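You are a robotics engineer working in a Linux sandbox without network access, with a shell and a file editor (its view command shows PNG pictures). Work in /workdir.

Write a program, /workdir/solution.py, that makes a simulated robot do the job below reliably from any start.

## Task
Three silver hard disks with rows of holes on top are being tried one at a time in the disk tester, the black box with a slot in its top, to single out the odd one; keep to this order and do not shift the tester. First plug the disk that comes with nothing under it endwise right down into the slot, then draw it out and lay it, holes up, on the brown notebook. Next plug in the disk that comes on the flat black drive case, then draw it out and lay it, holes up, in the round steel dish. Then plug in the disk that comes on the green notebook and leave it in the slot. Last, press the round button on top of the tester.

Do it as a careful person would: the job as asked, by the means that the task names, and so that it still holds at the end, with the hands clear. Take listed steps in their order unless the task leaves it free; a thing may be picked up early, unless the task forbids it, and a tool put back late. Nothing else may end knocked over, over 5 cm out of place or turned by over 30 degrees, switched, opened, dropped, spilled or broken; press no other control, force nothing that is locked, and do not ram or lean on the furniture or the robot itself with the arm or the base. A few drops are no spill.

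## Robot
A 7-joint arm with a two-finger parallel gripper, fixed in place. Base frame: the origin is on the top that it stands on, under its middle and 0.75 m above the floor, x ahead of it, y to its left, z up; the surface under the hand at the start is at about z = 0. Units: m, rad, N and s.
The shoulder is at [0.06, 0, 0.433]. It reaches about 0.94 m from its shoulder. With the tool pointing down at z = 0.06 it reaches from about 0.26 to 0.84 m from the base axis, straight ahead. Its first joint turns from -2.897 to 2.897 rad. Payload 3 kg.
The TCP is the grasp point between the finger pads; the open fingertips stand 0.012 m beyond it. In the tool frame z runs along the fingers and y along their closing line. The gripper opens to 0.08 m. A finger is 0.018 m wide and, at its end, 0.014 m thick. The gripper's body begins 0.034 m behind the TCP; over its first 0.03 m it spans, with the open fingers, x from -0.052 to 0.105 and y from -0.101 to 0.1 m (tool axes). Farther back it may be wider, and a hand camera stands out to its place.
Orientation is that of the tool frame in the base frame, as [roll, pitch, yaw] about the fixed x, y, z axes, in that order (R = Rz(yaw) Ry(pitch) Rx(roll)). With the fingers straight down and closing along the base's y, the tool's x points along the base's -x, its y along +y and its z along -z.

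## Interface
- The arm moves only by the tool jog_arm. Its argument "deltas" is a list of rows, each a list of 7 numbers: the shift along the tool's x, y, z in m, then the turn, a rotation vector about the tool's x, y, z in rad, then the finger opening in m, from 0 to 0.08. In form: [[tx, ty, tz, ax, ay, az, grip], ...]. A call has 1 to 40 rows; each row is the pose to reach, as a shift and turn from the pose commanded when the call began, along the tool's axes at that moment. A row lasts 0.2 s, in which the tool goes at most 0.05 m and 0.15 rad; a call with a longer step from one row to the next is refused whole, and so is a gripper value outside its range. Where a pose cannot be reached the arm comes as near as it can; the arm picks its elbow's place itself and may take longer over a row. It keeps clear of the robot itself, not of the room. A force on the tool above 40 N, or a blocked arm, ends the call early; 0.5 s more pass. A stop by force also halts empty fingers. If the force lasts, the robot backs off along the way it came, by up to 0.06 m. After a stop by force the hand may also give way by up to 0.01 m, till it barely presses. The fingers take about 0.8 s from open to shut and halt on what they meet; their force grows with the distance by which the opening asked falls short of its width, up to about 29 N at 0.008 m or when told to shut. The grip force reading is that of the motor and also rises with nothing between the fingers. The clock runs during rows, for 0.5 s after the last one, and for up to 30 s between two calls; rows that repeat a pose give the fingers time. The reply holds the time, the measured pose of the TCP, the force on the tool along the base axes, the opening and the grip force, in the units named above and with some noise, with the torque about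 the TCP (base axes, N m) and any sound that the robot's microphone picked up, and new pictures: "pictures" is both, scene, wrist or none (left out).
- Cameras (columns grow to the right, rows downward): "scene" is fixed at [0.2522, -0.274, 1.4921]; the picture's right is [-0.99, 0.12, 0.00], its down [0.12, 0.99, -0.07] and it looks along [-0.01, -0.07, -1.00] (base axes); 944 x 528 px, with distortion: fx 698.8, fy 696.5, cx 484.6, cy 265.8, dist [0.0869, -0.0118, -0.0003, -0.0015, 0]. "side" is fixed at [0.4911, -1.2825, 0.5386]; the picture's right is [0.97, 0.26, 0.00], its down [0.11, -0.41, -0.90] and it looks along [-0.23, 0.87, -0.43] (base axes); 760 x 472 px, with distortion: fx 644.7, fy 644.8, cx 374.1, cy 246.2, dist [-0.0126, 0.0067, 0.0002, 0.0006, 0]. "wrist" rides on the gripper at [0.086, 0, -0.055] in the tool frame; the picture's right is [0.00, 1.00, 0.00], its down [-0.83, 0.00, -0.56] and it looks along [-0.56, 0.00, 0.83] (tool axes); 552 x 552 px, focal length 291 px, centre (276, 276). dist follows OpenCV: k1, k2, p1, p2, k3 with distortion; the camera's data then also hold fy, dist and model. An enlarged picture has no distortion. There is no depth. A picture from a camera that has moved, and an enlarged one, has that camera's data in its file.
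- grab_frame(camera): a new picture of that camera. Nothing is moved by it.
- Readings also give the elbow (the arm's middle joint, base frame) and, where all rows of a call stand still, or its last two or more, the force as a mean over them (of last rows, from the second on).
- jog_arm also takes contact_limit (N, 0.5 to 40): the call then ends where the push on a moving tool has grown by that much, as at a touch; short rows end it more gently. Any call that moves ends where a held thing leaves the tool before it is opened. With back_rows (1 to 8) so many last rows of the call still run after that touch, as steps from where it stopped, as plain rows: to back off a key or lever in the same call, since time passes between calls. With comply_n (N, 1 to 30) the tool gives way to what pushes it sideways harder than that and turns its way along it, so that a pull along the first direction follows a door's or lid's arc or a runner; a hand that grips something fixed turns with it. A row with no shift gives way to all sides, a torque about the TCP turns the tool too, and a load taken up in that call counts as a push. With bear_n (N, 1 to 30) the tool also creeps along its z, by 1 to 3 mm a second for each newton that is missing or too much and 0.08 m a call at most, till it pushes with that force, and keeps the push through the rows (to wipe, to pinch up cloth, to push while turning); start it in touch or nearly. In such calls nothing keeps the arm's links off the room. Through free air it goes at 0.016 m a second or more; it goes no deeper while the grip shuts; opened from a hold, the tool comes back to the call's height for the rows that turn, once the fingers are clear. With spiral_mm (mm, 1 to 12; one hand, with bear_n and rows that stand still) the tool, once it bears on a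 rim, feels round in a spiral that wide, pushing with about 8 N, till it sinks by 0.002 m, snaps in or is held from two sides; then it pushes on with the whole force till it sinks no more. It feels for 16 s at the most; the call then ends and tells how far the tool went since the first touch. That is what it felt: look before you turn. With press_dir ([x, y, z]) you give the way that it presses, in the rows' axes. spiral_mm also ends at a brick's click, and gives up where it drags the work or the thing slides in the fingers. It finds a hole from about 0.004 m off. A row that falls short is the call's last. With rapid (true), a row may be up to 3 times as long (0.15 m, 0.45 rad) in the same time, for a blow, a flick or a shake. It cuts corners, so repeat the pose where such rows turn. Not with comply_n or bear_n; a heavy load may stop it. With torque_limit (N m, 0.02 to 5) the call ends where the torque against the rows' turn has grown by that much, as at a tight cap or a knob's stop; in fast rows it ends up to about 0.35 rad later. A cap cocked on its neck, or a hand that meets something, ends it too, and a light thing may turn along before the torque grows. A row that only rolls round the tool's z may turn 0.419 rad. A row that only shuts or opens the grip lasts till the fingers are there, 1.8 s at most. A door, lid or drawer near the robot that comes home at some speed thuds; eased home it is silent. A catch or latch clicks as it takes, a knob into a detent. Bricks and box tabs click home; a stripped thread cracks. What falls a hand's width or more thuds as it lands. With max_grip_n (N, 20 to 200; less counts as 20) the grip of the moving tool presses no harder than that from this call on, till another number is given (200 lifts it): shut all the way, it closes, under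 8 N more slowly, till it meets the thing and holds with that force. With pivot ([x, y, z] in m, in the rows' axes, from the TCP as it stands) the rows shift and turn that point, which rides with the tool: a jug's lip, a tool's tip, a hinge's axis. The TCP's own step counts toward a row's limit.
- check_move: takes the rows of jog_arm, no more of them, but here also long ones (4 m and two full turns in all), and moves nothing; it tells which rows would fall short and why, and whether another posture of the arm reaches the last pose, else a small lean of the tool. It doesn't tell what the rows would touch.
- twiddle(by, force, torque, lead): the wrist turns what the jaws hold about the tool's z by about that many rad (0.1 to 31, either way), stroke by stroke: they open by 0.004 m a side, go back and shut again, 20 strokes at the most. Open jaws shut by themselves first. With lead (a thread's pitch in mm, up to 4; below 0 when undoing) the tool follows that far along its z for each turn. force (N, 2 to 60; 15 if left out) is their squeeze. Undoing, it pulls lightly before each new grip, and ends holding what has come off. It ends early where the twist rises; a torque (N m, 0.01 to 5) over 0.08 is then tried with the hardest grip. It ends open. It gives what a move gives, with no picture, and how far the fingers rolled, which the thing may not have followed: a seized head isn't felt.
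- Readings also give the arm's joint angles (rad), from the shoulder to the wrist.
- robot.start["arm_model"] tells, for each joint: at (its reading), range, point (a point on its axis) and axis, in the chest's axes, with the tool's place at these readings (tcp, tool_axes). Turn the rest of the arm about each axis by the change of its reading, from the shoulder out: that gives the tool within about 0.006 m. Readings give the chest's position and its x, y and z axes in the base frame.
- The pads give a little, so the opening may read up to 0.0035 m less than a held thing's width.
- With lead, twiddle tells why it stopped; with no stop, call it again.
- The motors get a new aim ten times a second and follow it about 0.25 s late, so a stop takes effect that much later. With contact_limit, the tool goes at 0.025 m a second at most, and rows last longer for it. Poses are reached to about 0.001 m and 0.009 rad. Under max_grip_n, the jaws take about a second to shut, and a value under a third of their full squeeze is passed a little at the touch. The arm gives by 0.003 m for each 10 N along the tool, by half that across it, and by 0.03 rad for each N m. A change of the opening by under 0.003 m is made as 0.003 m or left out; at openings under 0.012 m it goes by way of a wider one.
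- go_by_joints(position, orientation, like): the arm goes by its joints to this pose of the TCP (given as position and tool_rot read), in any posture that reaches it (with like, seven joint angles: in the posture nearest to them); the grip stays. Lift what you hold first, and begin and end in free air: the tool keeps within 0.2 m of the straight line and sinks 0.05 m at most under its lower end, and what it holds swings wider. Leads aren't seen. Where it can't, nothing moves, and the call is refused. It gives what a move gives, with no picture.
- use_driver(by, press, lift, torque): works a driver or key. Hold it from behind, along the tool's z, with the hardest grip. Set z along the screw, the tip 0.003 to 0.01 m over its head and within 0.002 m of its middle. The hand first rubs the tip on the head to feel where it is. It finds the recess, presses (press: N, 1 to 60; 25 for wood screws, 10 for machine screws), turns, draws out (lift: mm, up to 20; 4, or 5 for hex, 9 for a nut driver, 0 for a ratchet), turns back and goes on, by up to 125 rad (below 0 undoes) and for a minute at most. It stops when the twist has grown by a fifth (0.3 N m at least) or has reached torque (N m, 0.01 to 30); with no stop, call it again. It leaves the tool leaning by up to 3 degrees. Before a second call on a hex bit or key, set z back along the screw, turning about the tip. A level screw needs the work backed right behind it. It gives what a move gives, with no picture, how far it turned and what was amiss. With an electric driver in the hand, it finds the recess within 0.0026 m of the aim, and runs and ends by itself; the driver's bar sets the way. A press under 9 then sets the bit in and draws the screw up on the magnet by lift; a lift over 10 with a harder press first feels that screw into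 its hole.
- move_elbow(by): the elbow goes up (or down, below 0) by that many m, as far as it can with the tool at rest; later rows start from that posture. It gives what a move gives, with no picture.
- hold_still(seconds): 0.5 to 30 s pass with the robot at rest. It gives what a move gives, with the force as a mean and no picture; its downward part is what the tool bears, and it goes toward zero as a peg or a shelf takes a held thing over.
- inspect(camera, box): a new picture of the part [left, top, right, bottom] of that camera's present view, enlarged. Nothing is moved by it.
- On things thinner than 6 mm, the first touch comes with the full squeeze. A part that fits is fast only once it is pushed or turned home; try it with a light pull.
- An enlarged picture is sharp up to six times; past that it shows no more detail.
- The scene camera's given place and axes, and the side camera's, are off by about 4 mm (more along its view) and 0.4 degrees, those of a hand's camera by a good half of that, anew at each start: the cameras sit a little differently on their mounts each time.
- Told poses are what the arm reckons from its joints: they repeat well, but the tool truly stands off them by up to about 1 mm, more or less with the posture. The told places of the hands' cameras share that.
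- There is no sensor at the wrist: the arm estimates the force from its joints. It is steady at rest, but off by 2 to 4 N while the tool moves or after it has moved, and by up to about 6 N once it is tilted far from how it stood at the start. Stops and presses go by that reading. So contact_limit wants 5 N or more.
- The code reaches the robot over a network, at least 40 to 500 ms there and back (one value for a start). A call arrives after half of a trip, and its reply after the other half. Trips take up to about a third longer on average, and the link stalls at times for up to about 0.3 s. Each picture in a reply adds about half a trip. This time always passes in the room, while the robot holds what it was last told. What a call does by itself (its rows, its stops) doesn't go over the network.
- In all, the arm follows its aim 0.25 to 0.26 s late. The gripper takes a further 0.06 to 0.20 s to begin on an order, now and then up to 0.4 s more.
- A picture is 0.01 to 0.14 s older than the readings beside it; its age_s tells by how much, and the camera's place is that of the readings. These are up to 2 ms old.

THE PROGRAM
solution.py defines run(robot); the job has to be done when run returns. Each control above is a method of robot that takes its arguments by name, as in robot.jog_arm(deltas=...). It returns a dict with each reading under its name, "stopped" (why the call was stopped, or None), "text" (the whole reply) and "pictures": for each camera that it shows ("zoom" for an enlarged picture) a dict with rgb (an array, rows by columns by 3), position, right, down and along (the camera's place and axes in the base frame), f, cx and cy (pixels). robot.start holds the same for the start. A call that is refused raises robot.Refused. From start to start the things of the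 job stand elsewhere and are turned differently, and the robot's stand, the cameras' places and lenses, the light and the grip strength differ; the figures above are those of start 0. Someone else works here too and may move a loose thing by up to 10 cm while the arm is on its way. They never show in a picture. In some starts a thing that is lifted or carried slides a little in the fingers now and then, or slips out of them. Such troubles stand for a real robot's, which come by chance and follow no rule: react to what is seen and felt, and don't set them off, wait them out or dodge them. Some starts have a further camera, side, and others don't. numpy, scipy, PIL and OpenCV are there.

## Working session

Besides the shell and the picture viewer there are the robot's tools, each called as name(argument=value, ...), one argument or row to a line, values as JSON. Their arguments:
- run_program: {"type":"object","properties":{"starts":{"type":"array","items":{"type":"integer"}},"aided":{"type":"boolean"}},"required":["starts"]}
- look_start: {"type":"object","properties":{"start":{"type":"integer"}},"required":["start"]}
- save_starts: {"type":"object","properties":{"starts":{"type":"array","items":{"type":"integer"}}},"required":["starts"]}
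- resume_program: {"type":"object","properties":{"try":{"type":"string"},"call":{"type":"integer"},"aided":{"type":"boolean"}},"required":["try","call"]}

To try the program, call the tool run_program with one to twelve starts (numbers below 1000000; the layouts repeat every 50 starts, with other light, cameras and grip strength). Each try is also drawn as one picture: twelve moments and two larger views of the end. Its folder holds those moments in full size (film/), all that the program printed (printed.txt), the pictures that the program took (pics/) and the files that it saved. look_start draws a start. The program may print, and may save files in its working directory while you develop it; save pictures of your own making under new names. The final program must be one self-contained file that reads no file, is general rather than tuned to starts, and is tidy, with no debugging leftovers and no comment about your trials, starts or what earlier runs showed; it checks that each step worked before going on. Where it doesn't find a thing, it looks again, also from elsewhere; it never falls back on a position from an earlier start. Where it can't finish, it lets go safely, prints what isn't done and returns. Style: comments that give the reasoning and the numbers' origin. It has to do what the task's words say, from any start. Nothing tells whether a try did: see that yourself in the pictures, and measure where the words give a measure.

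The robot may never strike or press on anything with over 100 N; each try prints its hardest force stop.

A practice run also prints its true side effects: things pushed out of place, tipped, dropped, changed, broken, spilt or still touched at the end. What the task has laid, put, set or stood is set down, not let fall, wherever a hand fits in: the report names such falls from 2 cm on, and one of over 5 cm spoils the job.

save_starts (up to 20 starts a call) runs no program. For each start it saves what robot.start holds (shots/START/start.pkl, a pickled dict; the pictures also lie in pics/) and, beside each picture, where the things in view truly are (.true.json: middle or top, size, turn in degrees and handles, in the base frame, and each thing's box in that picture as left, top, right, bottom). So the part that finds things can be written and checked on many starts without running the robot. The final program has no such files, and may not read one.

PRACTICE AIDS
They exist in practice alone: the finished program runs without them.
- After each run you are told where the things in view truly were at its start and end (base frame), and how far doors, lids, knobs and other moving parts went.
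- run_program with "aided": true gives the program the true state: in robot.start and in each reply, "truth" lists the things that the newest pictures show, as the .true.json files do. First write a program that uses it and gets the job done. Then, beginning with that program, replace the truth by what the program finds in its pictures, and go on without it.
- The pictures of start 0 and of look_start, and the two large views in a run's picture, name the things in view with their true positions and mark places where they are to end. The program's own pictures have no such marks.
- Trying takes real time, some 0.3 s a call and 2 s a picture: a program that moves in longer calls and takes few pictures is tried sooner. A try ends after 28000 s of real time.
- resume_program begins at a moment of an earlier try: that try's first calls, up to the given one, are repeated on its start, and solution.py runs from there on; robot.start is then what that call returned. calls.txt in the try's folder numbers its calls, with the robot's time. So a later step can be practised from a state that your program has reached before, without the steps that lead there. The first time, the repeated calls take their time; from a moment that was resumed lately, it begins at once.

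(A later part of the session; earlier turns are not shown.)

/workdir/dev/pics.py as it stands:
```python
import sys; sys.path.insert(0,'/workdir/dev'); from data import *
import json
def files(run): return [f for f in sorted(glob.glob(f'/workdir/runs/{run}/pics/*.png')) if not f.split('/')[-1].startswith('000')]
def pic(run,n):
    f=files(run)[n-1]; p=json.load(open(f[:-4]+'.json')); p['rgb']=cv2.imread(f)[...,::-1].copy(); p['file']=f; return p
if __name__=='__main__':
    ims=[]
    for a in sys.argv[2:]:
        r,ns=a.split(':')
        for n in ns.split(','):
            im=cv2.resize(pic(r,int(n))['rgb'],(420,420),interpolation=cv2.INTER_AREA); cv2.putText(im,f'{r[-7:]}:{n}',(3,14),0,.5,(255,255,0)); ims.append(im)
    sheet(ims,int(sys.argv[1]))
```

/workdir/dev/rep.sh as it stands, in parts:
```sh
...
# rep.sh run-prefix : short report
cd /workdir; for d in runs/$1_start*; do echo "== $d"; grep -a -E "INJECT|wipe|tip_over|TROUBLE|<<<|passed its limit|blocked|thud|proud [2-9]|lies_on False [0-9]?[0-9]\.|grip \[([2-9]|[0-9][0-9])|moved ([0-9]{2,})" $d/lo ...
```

run_program(
  starts=[14,15,16,17,18,19],
  aided=true,
)

```text
start 14: the program ran to its end; ended at 671 s after 355 calls; force stops 0; side effects: none; picture: runs/037_start14/film.png
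truly, at the start (base frame, m): spare disk middle [0.244, -0.18, 0.005], turned 45.0 degrees; disk tester bay top [0.658, 0.092, 0.02], turned -45.0 degrees; brown notebook middle [0.338, -0.021, 0.004], turned -150.0 degrees; spare disk middle [0.35, -0.286, 0.021], turned 45.0 degrees; steel parts dish middle [0.771, -0.052, 0.021], turned 135.0 degrees; spare disk middle [0.47, -0.406, 0.012], turned 45.0 degrees; test button middle [0.66, 0.045, 0.055], slid to -0.0 (shut 0.0, open 0.002); paint brush middle [0.686, 0.262, 0.331], turned 41.0 degrees; usb stick middle [0.551, 0.325, 0.328], turned 15.0 degrees; sponge middle [0.785, 0.163, 0.339]; black power adapter middle [0.507, 0.224, 0.039], turned -45.0 degrees; disk tester middle [0.651, 0.085, 0.028], turned -45.0 degrees; disk tester cord middle [0.584, 0.196, 0.031]; usb stick middle [0.636, 0.354, 0.328], turned 55.0 degrees; speaker volume knob middle [0.412, 0.342, 0.222], turned to 0.0 degrees (shut 0.0, open 270.0); power strip middle [0.503, 0.221, 0.021], turned -45.0 degrees
truly, at the end (base frame, m): spare disk middle [0.34, -0.023, 0.013], turned 120.0 degrees; disk tester bay top [0.658, 0.093, 0.02], turned -45.0 degrees; brown notebook middle [0.338, -0.021, 0.004], turned -150.0 degrees; spare disk middle [0.769, -0.055, 0.028], turned 59.0 degrees; steel parts dish middle [0.771, -0.052, 0.021], turned 135.0 degrees; spare disk middle [0.66, 0.092, 0.076], turned -132.0 degrees; test button middle [0.66, 0.045, 0.055], slid to -0.0 (shut 0.0, open 0.002); disk tester middle [0.651, 0.085, 0.028], turned -45.0 degrees; disk tester cord middle [0.584, 0.196, 0.031]; laptop battery middle [0.545, -0.232, 0.009], turned -40.0 degrees; black power adapter middle [0.507, 0.224, 0.039],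 turned -45.0 degrees; power strip middle [0.503, 0.221, 0.021], turned -45.0 degrees; brown notebook cover middle [0.337, -0.021, 0.008], turned to -0.0 degrees (shut 0.0, open 180.0); power strip switch middle [0.568, 0.286, 0.045], turned to -12.0 degrees (shut -12.0, open 12.0); small white plug middle [0.399, 0.215, 0.004], turned 109.0 degrees; sponge middle [0.785, 0.163, 0.339]
truly, parts that move: test button slides from 0 (shut) to 2 (open) mm: -0 at the start, -0 to 1 on the way, -0 at the end; speaker volume knob turns from 0 (shut) to 270 (open) degrees: 0 at the start, 0 to 0 on the way, 0 at the end; brown notebook cover turns from 0 (shut) to 180 (open) degrees: -0 at the start, -0 to -0 on the way, -0 at the end; green notebook cover turns from 0 (shut) to 180 (open) degrees: -0 at the start, -0 to -0 on the way, -0 at the end; power strip switch turns from -12 (shut) to 12 (open) degrees: -12 at the start, -12 to -12 on the way, -12 at the end; bottom left parts cabinet drawer slides from 0 (shut) to 125 (open) mm: 0 at the start, 0 to 0 on the way, 0 at the end
The job is done.

start 15: the program ran to its end; ended at 1282 s after 843 calls; force stops 1, the hardest at 42 N; side effects: none; picture: runs/037_start15/film.png
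truly, at the start (base frame, m): spare disk middle [0.279, -0.216, 0.005], turned 45.0 degrees; disk tester bay top [0.693, 0.057, 0.02], turned -45.0 degrees; brown notebook middle [0.328, -0.038, 0.004], turned -57.0 degrees; spare disk middle [0.386, -0.322, 0.021], turned 45.0 degrees; steel parts dish middle [0.766, -0.196, 0.021], turned 57.0 degrees; spare disk middle [0.506, -0.442, 0.012], turned 45.0 degrees; test button middle [0.695, 0.009, 0.055], slid to -0.0 (shut 0.0, open 0.002); usb stick middle [0.587, 0.29, 0.328], turned 15.0 degrees; speaker volume knob middle [0.448, 0.307, 0.222], turned to 0.0 degrees (shut 0.0, open 270.0); paint brush middle [0.721, 0.227, 0.331], turned 41.0 degrees; black power adapter middle [0.542, 0.189, 0.039], turned -45.0 degrees; usb stick middle [0.672, 0.318, 0.328], turned 55.0 degrees; sponge middle [0.82, 0.128, 0.339]; disk tester cord middle [0.619, 0.16, 0.031]; power strip middle [0.539, 0.185, 0.021], turned -45.0 degrees; brown notebook cover middle [0.328, -0.038, 0.008], turned to -0.0 degrees (shut 0.0, open 180.0)
truly, at the end (base frame, m): spare disk middle [0.695, 0.057, 0.076], turned -132.0 degrees; disk tester bay top [0.693, 0.057, 0.02], turned -45.0 degrees; brown notebook middle [0.326, -0.037, 0.004], turned -57.0 degrees; spare disk middle [0.765, -0.193, 0.028], turned -60.0 degrees; steel parts dish middle [0.766, -0.196, 0.021], turned 57.0 degrees; spare disk middle [0.328, -0.036, 0.013], turned -147.0 degrees; test button middle [0.695, 0.01, 0.055], slid to -0.0 (shut 0.0, open 0.002); disk tester middle [0.686, 0.05, 0.028], turned -45.0 degrees; disk tester cord middle [0.619, 0.16, 0.031]; laptop battery middle [0.58, -0.268, 0.009], turned -40.0 degrees; black power adapter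 middle [0.542, 0.189, 0.039], turned -45.0 degrees; power strip middle [0.539, 0.185, 0.021], turned -45.0 degrees; power strip switch middle [0.603, 0.25, 0.045], turned to -12.0 degrees (shut -12.0, open 12.0); small white plug middle [0.435, 0.18, 0.004], turned 109.0 degrees; brown notebook cover middle [0.326, -0.037, 0.008], turned to -0.0 degrees (shut 0.0, open 180.0); black micro plug middle [0.472, 0.241, 0.004], turned -137.0 degrees
truly, parts that move: test button slides from 0 (shut) to 2 (open) mm: -0 at the start, -0 to 1.1 on the way, -0 at the end; speaker volume knob turns from 0 (shut) to 270 (open) degrees: 0 at the start, 0 to 0 on the way, 0 at the end; brown notebook cover turns from 0 (shut) to 180 (open) degrees: -0 at the start, -0 to -0 on the way, -0 at the end; green notebook cover turns from 0 (shut) to 180 (open) degrees: -0 at the start, -0 to -0 on the way, -0 at the end; power strip switch turns from -12 (shut) to 12 (open) degrees: -12 at the start, -12 to -12 on the way, -12 at the end
Trouble: the disk slipped out of the fingers.
Trouble: the disk slipped out of the fingers.
Trouble: the disk slipped out of the fingers.
Trouble: the fingertips did not meet what was seen.
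Trouble: the disk slipped out of the fingers.
Trouble: the third disk is not where it was.
Trouble: the disk slipped out of the fingers.
Trouble: the disk slipped out of the fingers.
Trouble: the disk slipped out of the fingers.
Trouble: the third disk is not borne where it should be.
Trouble: the disk slipped out of the fingers.
Trouble: the third disk is not borne where it should be.
Trouble: the first disk is not where it was.
The job is done.

start 16: the program ran to its end; ended at 460 s after 325 calls; force stops 0; side effects: none; picture: runs/037_start16/film.png
truly, at the start (base frame, m): spare disk middle [0.35, 0.045, 0.005], turned 90.0 degrees; disk tester bay top [0.45, 0.53, 0.02], turned 0.0 degrees; brown notebook middle [0.21, 0.227, 0.004], turned 125.0 degrees; spare disk middle [0.5, 0.045, 0.021], turned 90.0 degrees; steel parts dish middle [0.662, 0.419, 0.021], turned -65.0 degrees; spare disk middle [0.67, 0.045, 0.012], turned 90.0 degrees; test button middle [0.485, 0.498, 0.055], slid to -0.0 (shut 0.0, open 0.002); external drive middle [0.5, 0.05, 0.008], turned 0.0 degrees; green notebook cover middle [0.68, 0.03, 0.007], turned to -0.0 degrees (shut 0.0, open 180.0); green notebook middle [0.68, 0.03, 0.003], turned 0.0 degrees; laptop battery middle [0.6, 0.22, 0.009], turned 5.0 degrees
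truly, at the end (base frame, m): spare disk middle [0.212, 0.229, 0.013], turned -145.0 degrees; disk tester bay top [0.45, 0.531, 0.02], turned 0.0 degrees; brown notebook middle [0.209, 0.228, 0.004], turned 125.0 degrees; spare disk middle [0.659, 0.42, 0.027], turned 0.0 degrees; steel parts dish middle [0.662, 0.419, 0.021], turned -65.0 degrees; spare disk middle [0.451, 0.532, 0.076], turned -87.0 degrees; test button middle [0.485, 0.498, 0.055], slid to -0.0 (shut 0.0, open 0.002); disk tester middle [0.45, 0.52, 0.028], turned 0.0 degrees; disk tester cord middle [0.325, 0.551, 0.031]; laptop battery middle [0.6, 0.22, 0.009], turned 5.0 degrees; black power adapter middle [0.25, 0.517, 0.039], turned 0.0 degrees; power strip middle [0.25, 0.512, 0.021], turned 0.0 degrees; power strip switch middle [0.25, 0.604, 0.045], turned to -12.0 degrees (shut -12.0, open 12.0); small white plug middle [0.181, 0.434, 0.004], turned 154.0 degrees; brown notebook cover middle [0.209, 0.228, 0.008], turned to -0.0 degrees (shut 0.0, open 180.0); black micro plug middle [0.164, 0.504, 0.004], turned -92.0 degrees
truly, parts that move: test button slides from 0 (shut) to 2 (open) mm: -0 at the start, -0 to 1.1 on the way, -0 at the end; green notebook cover turns from 0 (shut) to 180 (open) degrees: -0 at the start, -0 to -0 on the way, -0 at the end; brown notebook cover turns from 0 (shut) to 180 (open) degrees: -0 at the start, -0 to -0 on the way, -0 at the end; power strip switch turns from -12 (shut) to 12 (open) degrees: -12 at the start, -12 to -12 on the way, -12 at the end
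The job is done.

start 17: the program ran to its end; ended at 533 s after 326 calls; force stops 0; side effects: none; picture: runs/037_start17/film.png
truly, at the start (base frame, m): spare disk middle [-0.005, -0.3, 0.005], turned 0.0 degrees; disk tester bay top [0.48, -0.4, 0.02], turned -90.0 degrees; brown notebook middle [0.188, -0.161, 0.004], turned 117.0 degrees; spare disk middle [-0.005, -0.45, 0.021], turned 0.0 degrees; steel parts dish middle [0.341, -0.656, 0.021], turned -153.0 degrees; spare disk middle [-0.005, -0.62, 0.012], turned 0.0 degrees; test button middle [0.448, -0.435, 0.055], slid to -0.0 (shut 0.0, open 0.002); usb stick middle [0.57, -0.16, 0.328], turned -30.0 degrees; black power adapter middle [0.467, -0.2, 0.039], turned -90.0 degrees; paint brush middle [0.62, -0.3, 0.331], turned -4.0 degrees; speaker volume knob middle [0.484, -0.05, 0.222], turned to 0.0 degrees (shut 0.0, open 270.0); disk tester cord middle [0.501, -0.275, 0.031]; power strip middle [0.462, -0.2, 0.021], turned -90.0 degrees; disk tester middle [0.47, -0.4, 0.028], turned -90.0 degrees; usb stick middle [0.65, -0.2, 0.328], turned 10.0 degrees; power strip switch middle [0.554, -0.2, 0.045], turned to -12.0 degrees (shut -12.0, open 12.0)
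truly, at the end (base frame, m): spare disk middle [0.191, -0.163, 0.013], turned 147.0 degrees; disk tester bay top [0.48, -0.4, 0.02], turned -90.0 degrees; brown notebook middle [0.188, -0.161, 0.004], turned 117.0 degrees; spare disk middle [0.343, -0.654, 0.029], turned -120.0 degrees; steel parts dish middle [0.341, -0.656, 0.021], turned -153.0 degrees; spare disk middle [0.481, -0.4, 0.076], turned -177.0 degrees; test button middle [0.448, -0.435, 0.055], slid to -0.0 (shut 0.0, open 0.002); disk tester middle [0.47, -0.4, 0.028], turned -90.0 degrees; disk tester cord middle [0.501, -0.275, 0.031]; laptop battery middle [0.17, -0.55, 0.009], turned -85.0 degrees; black power adapter middle [0.467, -0.2, 0.039], turned -90.0 degrees; power strip middle [0.462, -0.2, 0.021], turned -90.0 degrees; power strip switch middle [0.554, -0.2, 0.045], turned to -12.0 degrees (shut -12.0, open 12.0); small white plug middle [0.384, -0.131, 0.004], turned 64.0 degrees; brown notebook cover middle [0.188, -0.161, 0.008], turned to -0.0 degrees (shut 0.0, open 180.0); black micro plug middle [0.454, -0.114, 0.004], turned 177.0 degrees
truly, parts that move: test button slides from 0 (shut) to 2 (open) mm: -0 at the start, -0 to 1.1 on the way, -0 at the end; speaker volume knob turns from 0 (shut) to 270 (open) degrees: 0 at the start, 0 to 0 on the way, 0 at the end; power strip switch turns from -12 (shut) to 12 (open) degrees: -12 at the start, -12 to -12 on the way, -12 at the end; brown notebook cover turns from 0 (shut) to 180 (open) degrees: -0 at the start, -0 to -0 on the way, -0 at the end; green notebook cover turns from 0 (shut) to 180 (open) degrees: -0 at the start, -0 to -0 on the way, -0 at the end; top blue drawer tower drawer slides from 0 (shut) to 304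 (open) mm: 0 at the start, 0 to 0 on the way, 0 at the end
The job is done.

start 18: the program ran to its end; ended at 452 s after 331 calls; force stops 0; side effects: none; picture: runs/037_start18/film.png
truly, at the start (base frame, m): spare disk middle [0.045, -0.3, 0.005], turned 0.0 degrees; disk tester bay top [0.53, -0.4, 0.02], turned -90.0 degrees; brown notebook middle [0.216, -0.244, 0.004], turned -108.0 degrees; spare disk middle [0.045, -0.45, 0.021], turned 0.0 degrees; steel parts dish middle [0.437, -0.597, 0.021], turned 39.0 degrees; spare disk middle [0.045, -0.62, 0.012], turned 0.0 degrees; test button middle [0.498, -0.435, 0.055], slid to -0.0 (shut 0.0, open 0.002); speaker volume knob middle [0.534, -0.05, 0.222], turned to 0.0 degrees (shut 0.0, open 270.0); usb stick middle [0.62, -0.16, 0.328], turned -30.0 degrees; pliers middle [0.67, -0.068, 0.331], turned -10.0 degrees; black power adapter middle [0.517, -0.2, 0.039], turned -90.0 degrees; small white plug middle [0.434, -0.131, 0.004], turned 64.0 degrees; black micro plug middle [0.504, -0.114, 0.004], turned 177.0 degrees; power strip middle [0.512, -0.2, 0.021], turned -90.0 degrees; black usb plug middle [0.411, -0.088, 0.004], turned 178.0 degrees; usb stick middle [0.7, -0.2, 0.328], turned 10.0 degrees
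truly, at the end (base frame, m): spare disk middle [0.217, -0.245, 0.013], turned 162.0 degrees; disk tester bay top [0.53, -0.4, 0.02], turned -90.0 degrees; brown notebook middle [0.216, -0.244, 0.004], turned -108.0 degrees; spare disk middle [0.434, -0.597, 0.028], turned 0.0 degrees; steel parts dish middle [0.437, -0.597, 0.021], turned 39.0 degrees; spare disk middle [0.531, -0.401, 0.076], turned -177.0 degrees; test button middle [0.498, -0.435, 0.055], slid to -0.0 (shut 0.0, open 0.002); disk tester middle [0.52, -0.4, 0.028], turned -90.0 degrees; disk tester cord middle [0.551, -0.275, 0.031]; laptop battery middle [0.22, -0.55, 0.009], turned -85.0 degrees; black power adapter middle [0.517, -0.2, 0.039], turned -90.0 degrees; power strip middle [0.512, -0.2, 0.021], turned -90.0 degrees; brown notebook cover middle [0.216, -0.245, 0.008], turned to -0.0 degrees (shut 0.0, open 180.0); power strip switch middle [0.604, -0.2, 0.045], turned to -12.0 degrees (shut -12.0, open 12.0); small white plug middle [0.434, -0.131, 0.004], turned 64.0 degrees; sponge middle [0.67, -0.44, 0.339]
truly, parts that move: test button slides from 0 (shut) to 2 (open) mm: -0 at the start, -0 to 1.1 on the way, -0 at the end; speaker volume knob turns from 0 (shut) to 270 (open) degrees: 0 at the start, 0 to 0 on the way, 0 at the end; brown notebook cover turns from 0 (shut) to 180 (open) degrees: -0 at the start, -0 to -0 on the way, -0 at the end; green notebook cover turns from 0 (shut) to 180 (open) degrees: -0 at the start, -0 to -0 on the way, -0 at the end; power strip switch turns from -12 (shut) to 12 (open) degrees: -12 at the start, -12 to -12 on the way, -12 at the end
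The job is done.

start 19: the program ran to its end; ended at 533 s after 350 calls; force stops 0; side effects: none; picture: runs/037_start19/film.png
truly, at the start (base frame, m): spare disk middle [0.279, -0.216, 0.005], turned 45.0 degrees; disk tester bay top [0.693, 0.057, 0.02], turned -45.0 degrees; brown notebook middle [0.301, 0.011, 0.004], turned 116.0 degrees; spare disk middle [0.386, -0.322, 0.021], turned 45.0 degrees; steel parts dish middle [0.874, -0.107, 0.021], turned 12.0 degrees; spare disk middle [0.506, -0.442, 0.012], turned 45.0 degrees; test button middle [0.695, 0.009, 0.055], slid to -0.0 (shut 0.0, open 0.002); external drive middle [0.389, -0.318, 0.008], turned -45.0 degrees; laptop battery middle [0.58, -0.268, 0.009], turned -40.0 degrees; green notebook cover middle [0.503, -0.46, 0.007], turned to -0.0 degrees (shut 0.0, open 180.0); green notebook middle [0.502, -0.459, 0.003], turned -45.0 degrees; brown notebook cover middle [0.3, 0.011, 0.008], turned to -0.0 degrees (shut 0.0, open 180.0)
truly, at the end (base frame, m): spare disk middle [0.303, 0.011, 0.013], turned -154.0 degrees; disk tester bay top [0.693, 0.057, 0.02], turned -45.0 degrees; brown notebook middle [0.3, 0.011, 0.004], turned 116.0 degrees; spare disk middle [0.871, -0.107, 0.027], turned 0.0 degrees; steel parts dish middle [0.874, -0.107, 0.021], turned 12.0 degrees; spare disk middle [0.694, 0.057, 0.076], turned -132.0 degrees; test button middle [0.695, 0.01, 0.055], slid to -0.0 (shut 0.0, open 0.002); disk tester middle [0.686, 0.05, 0.028], turned -45.0 degrees; disk tester cord middle [0.619, 0.16, 0.031]; laptop battery middle [0.58, -0.268, 0.009], turned -40.0 degrees; black power adapter middle [0.542, 0.189, 0.039], turned -45.0 degrees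; power strip middle [0.539, 0.185, 0.021], turned -45.0 degrees; power strip switch middle [0.603, 0.25, 0.045], turned to -12.0 degrees (shut -12.0, open 12.0); small white plug middle [0.435, 0.18, 0.004], turned 109.0 degrees; black micro plug middle [0.472, 0.241, 0.004], turned -137.0 degrees; sponge middle [0.82, 0.128, 0.339]
truly, parts that move: test button slides from 0 (shut) to 2 (open) mm: -0 at the start, -0 to 1.2 on the way, -0 at the end; green notebook cover turns from 0 (shut) to 180 (open) degrees: -0 at the start, -0 to -0 on the way, -0 at the end; brown notebook cover turns from 0 (shut) to 180 (open) degrees: -0 at the start, -0 to -0 on the way, -0 at the end; speaker volume knob turns from 0 (shut) to 270 (open) degrees: 0 at the start, 0 to 0 on the way, 0 at the end; power strip switch turns from -12 (shut) to 12 (open) degrees: -12 at the start, -12 to -12 on the way, -12 at the end; top blue drawer tower drawer slides from 0 (shut) to 304 (open) mm: 0 at the start, 0 to 0 on the way, 0 at the end
The job is done.
```

```bash
cd /workdir; grep -a -n -E "TROUBLE|>>|<<<|plug the|lay the|search|find|drag|tip_over|lies_on|recover" runs/037_start15/log.txt | sed -E 's/ +/ /g; s/; the commanded pose.*one//; s/the (first|second|third) disk/\1/g' | cut -c1-230 | head -120
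```

```text
2:[ 0 0] find the tester
3:[ 2 0] search the tester scene pic 2 [0.85] -> [(0.85, [698.0, 67.0, -2.0], 'err [ 4.9 10.2 -2.4] <<<')]
4:[ 6 0] search a row of three disks scene pic 6 [0.99, 0.99, 0.98] -> [(0.99, [393.0, -309.0, 23.0], 'err [ 3.8 9.8 -2.9] tilt 0.2/0 <<<'), (0.99, [288.0, -203.0, 9.0], 'err [ 5.7 9.8 -1. ] tilt 0.3/0 <<<'), (0.98, [514.0, -429.0
5:[ 6 0] find the brown notebook
6:[ 8 0] search the brown notebook scene pic 8 [0.88] -> [(0.88, [334.0, -29.0, 0.0], 'err [6.1 9. 0.2] <<<')]
7:[ 8 0] find the dish
8:[ 10 0] search the dish scene pic 10 [0.91] -> [(0.91, [770.0, -186.0, -8.0], 'err [ 4.3 10.5 -7.5] <<<')]
11:[ 13 10] sight first pic 11 0.96 moved 10.3 at [ -95.5 -488.4 16.9] err [3.1 1.1 4.9] tilt 0.0/0 <<<
13:[ 15 12] sight first pic 12 0.96 moved 2.3 at [ -97.4 -487.3 16.9] err [2.5 3.3 4.9] tilt 0.0/0 <<<
15:[ 19 18] sight first pic 13 0.95 moved 3.7 at [ -99.6 -485.4 14.9] err [2.2 6.2 2.9] tilt 0.0/0 <<<
19:[ 25 26] sight first pic 15 0.95 moved 3.1 at [ -94.8 -490. 16.8] err [ 2.4 -0.5 4.8] tilt 0.0/0 <<<
24:[ 29 33] plug first
59:[ 88 111] lay first the brown notebook
60:[ 88 111] lies_on False 382.1 z 51.7 lean 90.0
70:[101 130] >> jog_arm stopped in row 7: the held thing left the tool []
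71:[101 130] TROUBLE in lower : the disk slipped out of the fingers pic 34 scores []
72:[101 130] recover
73:[104 134] search first wrist pic 35 [0.42, 0.42, 0.37, 0.41, 0.46, 0.31, 0.33, 0.35, 0.43, 0.32, 0.4, 0.44, 0.38, 0.38] -> []
74:[104 134] TROUBLE in sight : first is not where it was pic 35 scores []
75:[104 134] find first
77:[106 139] search first wrist pic 36 [0.48, 0.42, 0.35, 0.37, 0.37, 0.37, 0.41, 0.52, 0.32, 0.46, 0.31, 0.49, 0.61, 0.42] -> []
79:[110 149] search first wrist pic 37 [0.51, 0.5, 0.52, 0.51, 0.48, 0.46, 0.47, 0.46, 0.46, 0.55, 0.52, 0.54, 0.6, 0.5] -> []
81:[113 158] search first wrist pic 38 [0.0, 0.6, 0.6, 0.5, 0.47, 0.47, 0.48, 0.42, 0.4, 0.41, 0.41, 0.6, 0.6, 0.5] -> []
83:[119 172] search first wrist pic 39 [0.92, 0.63, 0.86, 0.86] -> [(0.86, [411.0, -141.0, 48.0], 'err [ 0.5 -0.7 -3.1] tilt 90.2/90')]
84:[119 172] lay first the brown notebook
85:[119 172] lies_on False 132.6 z 33.0 lean 90.0
94:[136 196] >> go_by_joints the held thing left the tool []
95:[136 196] TROUBLE in travel : the disk slipped out of the fingers pic 43 scores []
96:[136 196] recover
97:[139 199] search first wrist pic 44 [0.28, 0.0, 0.0, 0.93] -> [(0.93, [374.0, -38.0, 18.0], 'err [-0.4 1.9 -0.4] tilt 0.3/0')]
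99:[139 199] lay first the brown notebook
100:[139 199] lies_on False 45.3 z -0.4 lean 0.0
121:[166 232] lies_on True 1.9 z -0.3 lean 0.0
122:[166 232] plug second
141:[194 270] search second wrist pic 59 [0.0, 0.53, 0.39, 0.39, 0.41, 0.39, 0.43, 0.41, 0.3, 0.38, 0.32, 0.7, 0.52, 0.5] -> []
158:[224 307] lay second the dish
159:[224 307] lies_on False 264.7 z 37.6 lean 90.0
194:[271 371] lies_on True 2.1 z 0.2 lean 4.1
195:[271 371] plug third
205:[290 400] >> go_by_joints the held thing left the tool []
206:[290 400] TROUBLE in travel : the disk slipped out of the fingers pic 84 scores []
207:[290 400] recover
208:[293 403] search third wrist pic 85 [0.0, 0.71, 0.7, 0.41, 0.37, 0.43, 0.4, 0.37, 0.39, 0.36, 0.46, 0.67, 0.53, 0.39] -> []
209:[293 403] TROUBLE in sight : third is not where it was pic 85 scores []
210:[293 403] find third
212:[299 415] search third wrist pic 86 [0.86, 0.0, 0.46, 0.45, 0.39, 0.39, 0.92] -> [(0.92, [294.0, -109.0, 21.0], 'err [ 0.3 1.8 -0.7] tilt 19.6/20')]
213:[299 415] plug third
218:[301 420] drag third
222:[307 435] TROUBLE in drag : the fingertips did not meet what was seen pic 87 scores []
223:[307 435] recover
224:[310 439] search third wrist pic 88 [0.21, 0.26, 0.0, 0.92] -> [(0.92, [222.0, -137.0, 11.0], 'err [0.4 1.5 0.5] tilt 0.3/0')]
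226:[310 439] plug third
251:[351 501] >> go_by_joints the held thing left the tool []
252:[351 501] TROUBLE in travel : the disk slipped out of the fingers pic 98 scores []
253:[351 501] recover
254:[354 504] search third wrist pic 99 [0.42, 0.35, 0.38, 0.35, 0.34, 0.3, 0.35, 0.28, 0.35, 0.28, 0.39, 0.41, 0.36, 0.44] -> []
255:[354 504] TROUBLE in sight : third is not where it was pic 99 scores []
256:[354 504] find third
258:[359 516] search third wrist pic 100 [0.0, 0.67, 0.67, 0.49, 0.47, 0.47, 0.51, 0.48, 0.48, 0.41, 0.38, 0.67, 0.66, 0.5] -> []
260:[362 524] search third wrist pic 101 [0.71, 0.71, 0.61, 0.57, 0.57, 0.56, 0.55, 0.55, 0.54, 0.4, 0.56, 0.7, 0.71, 0.59] -> []
262:[369 538] search third wrist pic 102 [0.69, 0.69, 0.66, 0.66, 0.46, 0.49, 0.49, 0.44, 0.51, 0.41, 0.4, 0.69, 0.68, 0.66] -> []
264:[375 553] search third wrist pic 103 [0.49, 0.48, 0.46, 0.44, 0.42, 0.41, 0.45, 0.47, 0.35, 0.42, 0.54, 0.49, 0.51, 0.7] -> []
266:[382 567] search third wrist pic 104 [0.74, 0.69, 0.56, 0.55, 0.51, 0.52, 0.51, 0.5, 0.56, 0.5, 0.5, 0.69, 0.57, 0.55] -> []
267:[384 567] search third scene pic 106 [0.82] -> [(0.82, [337.0, 15.0, 17.0], 'err [ 5. 9.1 -1.1] tilt 0.5/0 <<<')]
268:[384 567] plug third
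272:[389 580] search third wrist pic 107 [0.56, 0.43, 0.44, 0.45, 0.3, 0.31, 0.33, 0.36, 0.35, 0.3, 0.56, 0.49, 0.42, 0.45] -> []
273:[389 580] TROUBLE in sight : third is not where it was pic 107 scores []
274:[389 580] recover
275:[392 587] search third wrist pic 108 [0.59, 0.4, 0.0, 0.84] -> [(0.84, [339.0, -24.0, 16.0], 'err [-0.2 -0.4 -1.7] tilt 179.6/180')]
277:[392 587] plug third
287:[416 626] >> go_by_joints the held thing left the tool []
288:[416 626] TROUBLE in travel : the disk slipped out of the fingers pic 112 scores []
289:[416 626] recover
290:[419 629] search third wrist pic 113 [0.0, 0.71, 0.63, 0.56, 0.45, 0.43, 0.5, 0.58, 0.48, 0.45, 0.47, 0.71, 0.55, 0.46] -> []
291:[419 629] TROUBLE in sight : third is not where it was pic 113 scores []
292:[419 629] find third
294:[425 642] search third wrist pic 114 [0.48, 0.43, 0.32, 0.57, 0.47, 0.35, 0.35, 0.37, 0.29, 0.34, 0.37, 0.47, 0.47, 0.48] -> []
296:[429 652] search third wrist pic 115 [0.33, 0.0, 0.94] -> [(0.94, [333.0, 6.0, 18.0], 'err [ 0.7 -0. -0.2] tilt 0.4/0')]
297:[429 652] plug third
302:[432 658] drag third
331:[483 738] >> go_by_joints the held thing left the tool []
332:[483 738] TROUBLE in travel : the disk slipped out of the fingers pic 127 scores []
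333:[483 738] recover
334:[485 740] search third wrist pic 128 [0.26, 0.19, 0.87, 0.89] -> [(0.89, [462.0, -200.0, 23.0], 'err [1.5 2.9 1.3] tilt 20.4/20')]
336:[485 740] plug third
341:[489 747] drag third
346:[500 770] search third wrist pic 130 [0.39, 0.13, 0.47, 0.93] -> [(0.93, [488.0, -111.0, 10.0], 'err [-0. 1.3 0.3] tilt 0.4/0')]
380:[545 837] search third wrist pic 143 [0.0, 0.42, 0.4, 0.38, 0.41, 0.34, 0.3, 0.43, 0.45, 0.3, 0.34, 0.44, 0.38, 0.37] -> []
385:[552 848] >> jog_arm stopped in row 5: the held thing left the tool []
386:[552 848] TROUBLE in pick : the disk slipped out of the fingers pic 145 scores []
387:[552 848] recover
388:[555 851] search third wrist pic 146 [0.42, 0.35, 0.38, 0.4, 0.31, 0.36, 0.33, 0.36, 0.42, 0.28, 0.3, 0.42, 0.46, 0.35] -> []
389:[555 851] TROUBLE in sight : third is not where it was pic 146 scores []
390:[555 851] find third
392:[557 856] search third wrist pic 147 [0.24, 0.0, 0.91] -> [(0.91, [657.0, -218.0, 9.0], 'err [-5.7 4.9 8.5] tilt 173.9/180 <<<')]
393:[557 856] plug third
401:[561 863] drag third
418:[590 910] >> jog_arm stopped in row 2: the force on the tool passed its limit at 42 N (the readings are from after the stop) []
421:[592 911] TROUBLE in set_down : third is not borne where it should be pic 156 scores []
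422:[592 911] recover
438:[615 945] TROUBLE in set_down : third keeps turning in the fingers pic 164 scores []
440:[620 951] search third wrist pic 165 [0.29, 0.03, 0.77, 0.94] -> [(0.94, [517.0, -103.0, 7.0], 'err [ 0.4 1.7 -2.1] tilt 171.2/170')]
442:[620 951] plug third
452:[637 977] >> go_by_joints the held thing left the tool []
453:[637 977] TROUBLE in travel : the disk slipped out of the fingers pic 169 scores []
454:[637 977] recover
455:[640 980] search third wrist pic 170 [0.31, 0.0, 0.81, 0.82] -> [(0.82, [643.0, -153.0, -0.0], 'err [ 0.3 0.5 -0.4] tilt 179.6/180')]
457:[640 980] plug third
473:[660 1010] TROUBLE in set_down : third is not borne where it should be pic 176 scores []
474:[660 1010] recover
482:[669 1024] plug third
517:[727 1101] lay first the brown notebook
519:[736 1115] search first wrist pic 193 [0.41, 0.44, 0.47, 0.35, 0.37, 0.44, 0.46, 0.23, 0.34, 0.36, 0.35, 0.4, 0.46, 0.46] -> []
520:[736 1115] TROUBLE in sight : first is not where it was pic 193 scores []
521:[736 1115] recover
522:[739 1121] search first wrist pic 194 [0.38, 0.3, 0.41, 0.43, 0.47, 0.31, 0.35, 0.34, 0.33, 0.35, 0.29, 0.42, 0.31, 0.35] -> []
523:[739 1121] TROUBLE in sight : first is not where it was pic 194 scores []
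524:[739 1121] find first
526:[741 1126] search first wrist pic 195 [0.4, 0.36, 0.37, 0.39, 0.52, 0.35, 0.33, 0.31, 0.31, 0.3, 0.35, 0.4, 0.36, 0.4] -> []
528:[744 1134] search first wrist pic 196 [0.0, 0.48, 0.45, 0.43, 0.41, 0.39, 0.39, 0.38, 0.38, 0.59, 0.57, 0.48, 0.46, 0.43] -> []
```

View /workdir/runs/037_start15/film.png

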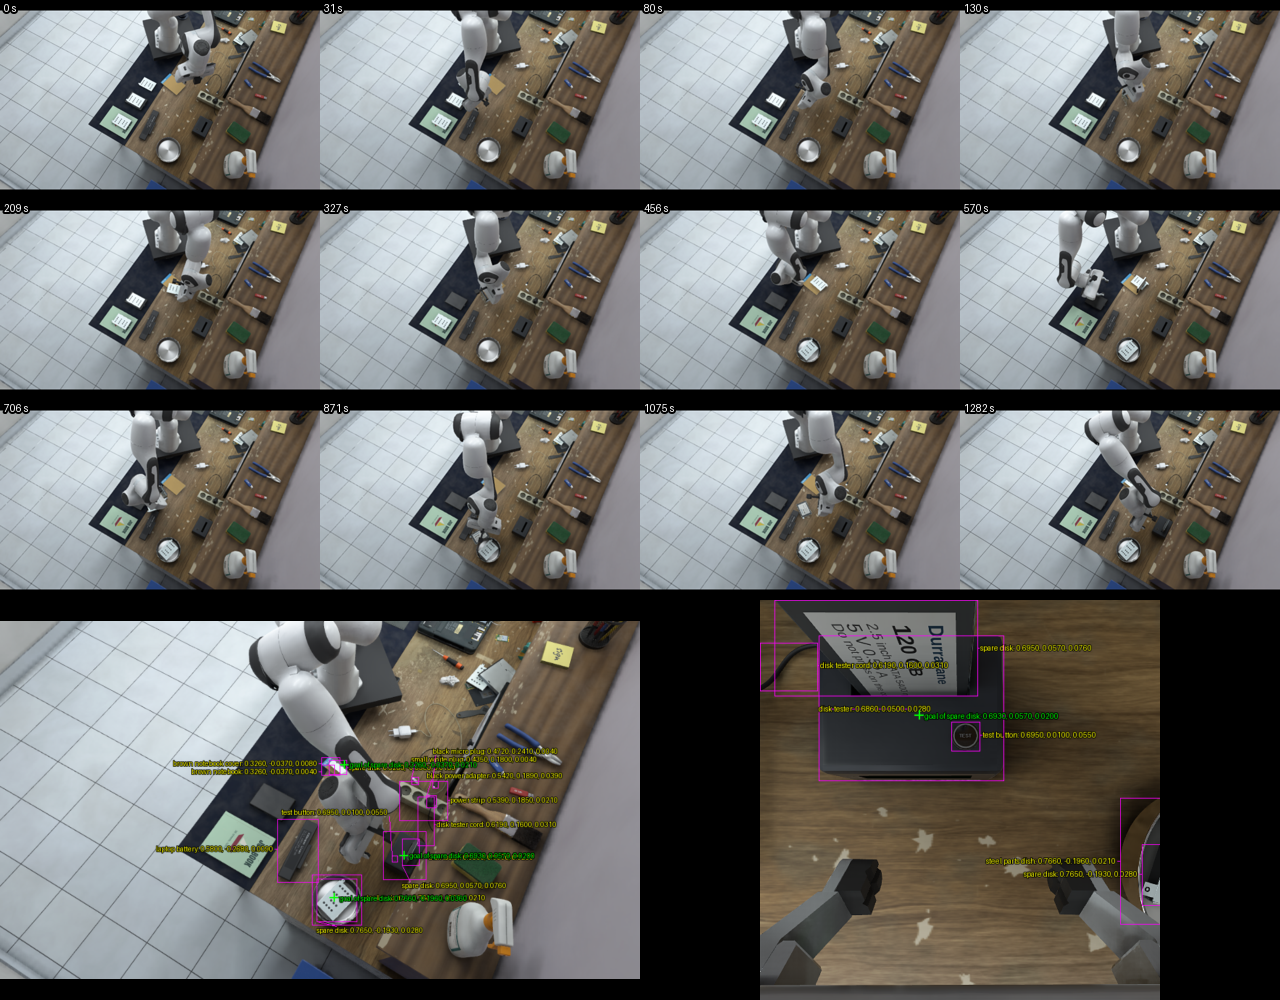

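```bash
cd /workdir; python3 dev/pics.py 4 037_start15:98,100,101,102,104,106,107,108,113,114,115,116; sed -n 245,330p runs/037_start15/log.txt | sed -E 's/ +/ /g; s/; the commanded pose.*one//; s/the (first|second|third) disk/\1/g' | cut -c1-170
```

```text
[337 481] sight third pic 95 0.97 moved 0.7 at [ -49.9 -320.6 12. ] err [0.1 0.7 0. ] tilt 0.0/0
[339 482] sight third pic 96 0.97 moved 0.5 at [ -50.3 -320.8 12. ] err [-0.4 0.8 0. ] tilt 0.0/0
[341 486] lower False left 0.5 F -1.0
[342 486] sight third pic 97 0.99 moved 0.2 at [ -50.4 -320.6 12. ] err [-0.3 1. 0. ] tilt 0.0/0
[345 489] look pic 98 0.99 in hand [-0.8 -1. 0.6] [-0.2 0.2 0.1] err [-0. 1.4 -1. ] tilt 0.2/0
[345 489] put_aside
[351 501] >> go_by_joints the held thing left the tool []
[351 501] TROUBLE in travel : the disk slipped out of the fingers pic 98 scores []
[351 501] recover
[354 504] search third wrist pic 99 [0.42, 0.35, 0.38, 0.35, 0.34, 0.3, 0.35, 0.28, 0.35, 0.28, 0.39, 0.41, 0.36, 0.44] -> []
[354 504] TROUBLE in sight : third is not where it was pic 99 scores []
[354 504] find third
[358 516] travel [ -29.4 -300.5 168.3] q [-0.2 0.5 -0. 2.2 -0.2 1.1 -0.1] gap 147 
[359 516] search third wrist pic 100 [0.0, 0.67, 0.67, 0.49, 0.47, 0.47, 0.51, 0.48, 0.48, 0.41, 0.38, 0.67, 0.66, 0.5] -> []
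[361 524] travel [ 43.7 -409. 144.1] q [-0.9 1. -0. 1.6 0.7 1.9 0.3] gap 96 
[362 524] search third wrist pic 101 [0.71, 0.71, 0.61, 0.57, 0.57, 0.56, 0.55, 0.55, 0.54, 0.4, 0.56, 0.7, 0.71, 0.59] -> []
[368 538] travel [ 16.9 -253.6 180.2] q [-0.5 0.3 0.2 2.3 -0.2 0.6 -3.3] gap 148 
[369 538] search third wrist pic 102 [0.69, 0.69, 0.66, 0.66, 0.46, 0.49, 0.49, 0.44, 0.51, 0.41, 0.4, 0.69, 0.68, 0.66] -> []
[374 553] travel [-172.4 -286. 144. ] q [ 0.6 0.6 -0. 2.7 -1.5 1.4 0.2] gap 30 
[375 553] search third wrist pic 103 [0.49, 0.48, 0.46, 0.44, 0.42, 0.41, 0.45, 0.47, 0.35, 0.42, 0.54, 0.49, 0.51, 0.7] -> []
[381 567] travel [ -13.8 -442.6 143.6] q [-1.1 0.7 -0. 2.1 1. 1.6 0.2] gap 96 
[382 567] search third wrist pic 104 [0.74, 0.69, 0.56, 0.55, 0.51, 0.52, 0.51, 0.5, 0.56, 0.5, 0.5, 0.69, 0.57, 0.55] -> []
[384 567] search third scene pic 106 [0.82] -> [(0.82, [337.0, 15.0, 17.0], 'err [ 5. 9.1 -1.1] tilt 0.5/0 <<<')]
[384 567] plug third
[384 567] pick third
[384 567] grip [14]
[388 580] travel [-216.4 -253.5 94.1] q [ 0.8 0.5 -0.4 2.7 2.1 0.3 0.8] gap 115 
[389 580] search third wrist pic 107 [0.56, 0.43, 0.44, 0.45, 0.3, 0.31, 0.33, 0.36, 0.35, 0.3, 0.56, 0.49, 0.42, 0.45] -> []
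[389 580] TROUBLE in sight : third is not where it was pic 107 scores []
[389 580] recover
[392 587] search third wrist pic 108 [0.59, 0.4, 0.0, 0.84] -> [(0.84, [339.0, -24.0, 16.0], 'err [-0.2 -0.4 -1.7] tilt 179.6/180')]
[392 587] sight third pic 108 moved 196.6 at [-191.4 -309.1 18.3] err [-0.2 -0.4 -1.7] tilt 180.0/180
[392 587] plug third
[392 587] pick third
[392 587] grip [2]
[398 601] travel [-216.9 -306.7 104.2] q [ 1.4 0.7 -0.9 2.7 -2.5 0.2 0.9] gap 46 
[399 601] sight third pic 109 0.86 moved 3.7 at [-192. -308.4 18.5] err [-0.3 0.6 -1.8] tilt 176.7/180
[401 602] sight third pic 110 0.87 moved 1.1 at [-191.9 -308.4 18.4] err [-0.2 0.5 -1.8] tilt 177.6/180
[403 606] lower True left 1.6 F -0.8
[405 607] sight third pic 111 0.89 moved 2.5 at [-192. -308.4 18.8] err [-0.2 0.5 -1.2] tilt 180.0/180
[408 610] look pic 112 0.92 in hand [-0.3 0. 1.5] [ 0.1 -1.7 0.7] err [-0.4 1. -1. ] tilt 179.2/180
[408 610] put_aside
[416 626] >> go_by_joints the held thing left the tool []
[416 626] TROUBLE in travel : the disk slipped out of the fingers pic 112 scores []
[416 626] recover
[419 629] search third wrist pic 113 [0.0, 0.71, 0.63, 0.56, 0.45, 0.43, 0.5, 0.58, 0.48, 0.45, 0.47, 0.71, 0.55, 0.46] -> []
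[419 629] TROUBLE in sight : third is not where it was pic 113 scores []
[419 629] find third
[424 642] travel [ -59.5 -299.1 168. ] q [-0.1 0.3 -0. 2.5 -0.8 0.8 -0.4] gap 123 
[425 642] search third wrist pic 114 [0.48, 0.43, 0.32, 0.57, 0.47, 0.35, 0.35, 0.37, 0.29, 0.34, 0.37, 0.47, 0.47, 0.48] -> []
[428 652] travel [ 39.2 -414.1 143.5] q [-0.9 1. -0. 1.7 0.7 1.9 0.3] gap 96 
[429 652] search third wrist pic 115 [0.33, 0.0, 0.94] -> [(0.94, [333.0, 6.0, 18.0], 'err [ 0.7 -0. -0.2] tilt 0.4/0')]
[429 652] plug third
[429 652] pick third
[429 652] grip []
[431 658] travel [-192.4 -285.3 167.9] q [-0.1 0.2 0. 2.6 0.3 0.9 0.1] gap 145 
[432 658] sight third pic 116 0.94 moved 1.2 at [-218.4 -291.9 20. ] err [0.2 0.9 0. ] tilt 0.0/0
[432 658] drag third
[436 668] travel [-218. -292.1 62. ] q [ 1. 0.7 -0.5 2.7 2. 0.3 0.4] gap 69 
[437 670] lower False left -0.1 F 0.1
[438 672] lower True left 8.2 F 0.0
[439 677] wipe [ 84.6 -85.1 0. ] 6.5
[443 682] sight third pic 117 0.90 moved 11.3 at [ -99.5 -292.3 17. ] err [-0.6 0.8 1.1] tilt 7.0/7
[443 682] grip [0]
[445 687] travel [ -86.2 -268.5 92.6] q [-0.1 0.6 -0. 2.3 -0.4 0.9 -0.4] gap 86 
[446 687] sight third pic 118 0.96 moved 2.0 at [ -99.5 -291.8 16.1] err [-0.3 1.2 0.2] tilt 8.1/7
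[448 688] sight third pic 119 0.98 moved 0.9 at [ -99.8 -292.2 15.8] err [-0.8 1.1 -0.2] tilt 7.8/7
[450 692] lower True left 2.4 F 0.5
[452 693] sight third pic 120 0.98 moved 0.5 at [ -99.9 -292.2 15.7] err [-0.8 1.2 -0.2] tilt 7.4/7
[455 696] look pic 121 0.97 in hand [-1.3 0.9 3.4] [0.4 0.1 0.3] err [-0.7 1.3 -0.6] tilt 7.5/7
[455 696] put_aside
[460 706] travel [ -37.1 -326.8 144.9] q [-0.6 0.6 0. 2.2 0.6 1.2 -2.9] gap 73 carry Ymin -348 Xmax 12 zmax 158
[460 706] set_down
[461 706] look pic 122 0.94 in hand [-1.5 0.2 4.1] [0.8 0.3 0.4] err [-0.7 1.3 -0.5] tilt 89.7/90
[462 709] lower False left 0.1 F -0.4
[464 712] lower True left 7.9 F -0.1
[465 712] look pic 123 0.86 in hand [-1.7 0.3 4.1] [0.8 0.1 0.5] err [-0.8 1.9 0.1] tilt 90.1/90
[466 714] pick third
[466 714] grip [1]
[471 722] travel [ -53.5 -318.2 152.1] q [-0.3 0.3 -0. 2.6 -1.7 0.4 -0.6] gap 105 
[472 722] sight third pic 124 0.70 moved 0.7 at [ -46.1 -322.9 53. ] err [ 0.3 1.7 -0. ] tilt 90.0/90
[474 724] sight third pic 125 0.80 moved 0.5 at [ -46.5 -322.7 53. ] err [ 0.2 2.1 -0. ] tilt 90.0/90
[476 728] lower False left 0.7 F 0.1
[477 728] sight third pic 126 0.82 moved 0.4 at [ -46.4 -323.1 53. ] err [-0. 1.8 -0. ] tilt 90.0/90
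[480 731] look pic 127 0.82 in hand [-1.7 0.3 1.8] [ 0.1 0. -0.1] err [-0.8 2.2 -1.2] tilt 89.7/90
[480 731] insert
```

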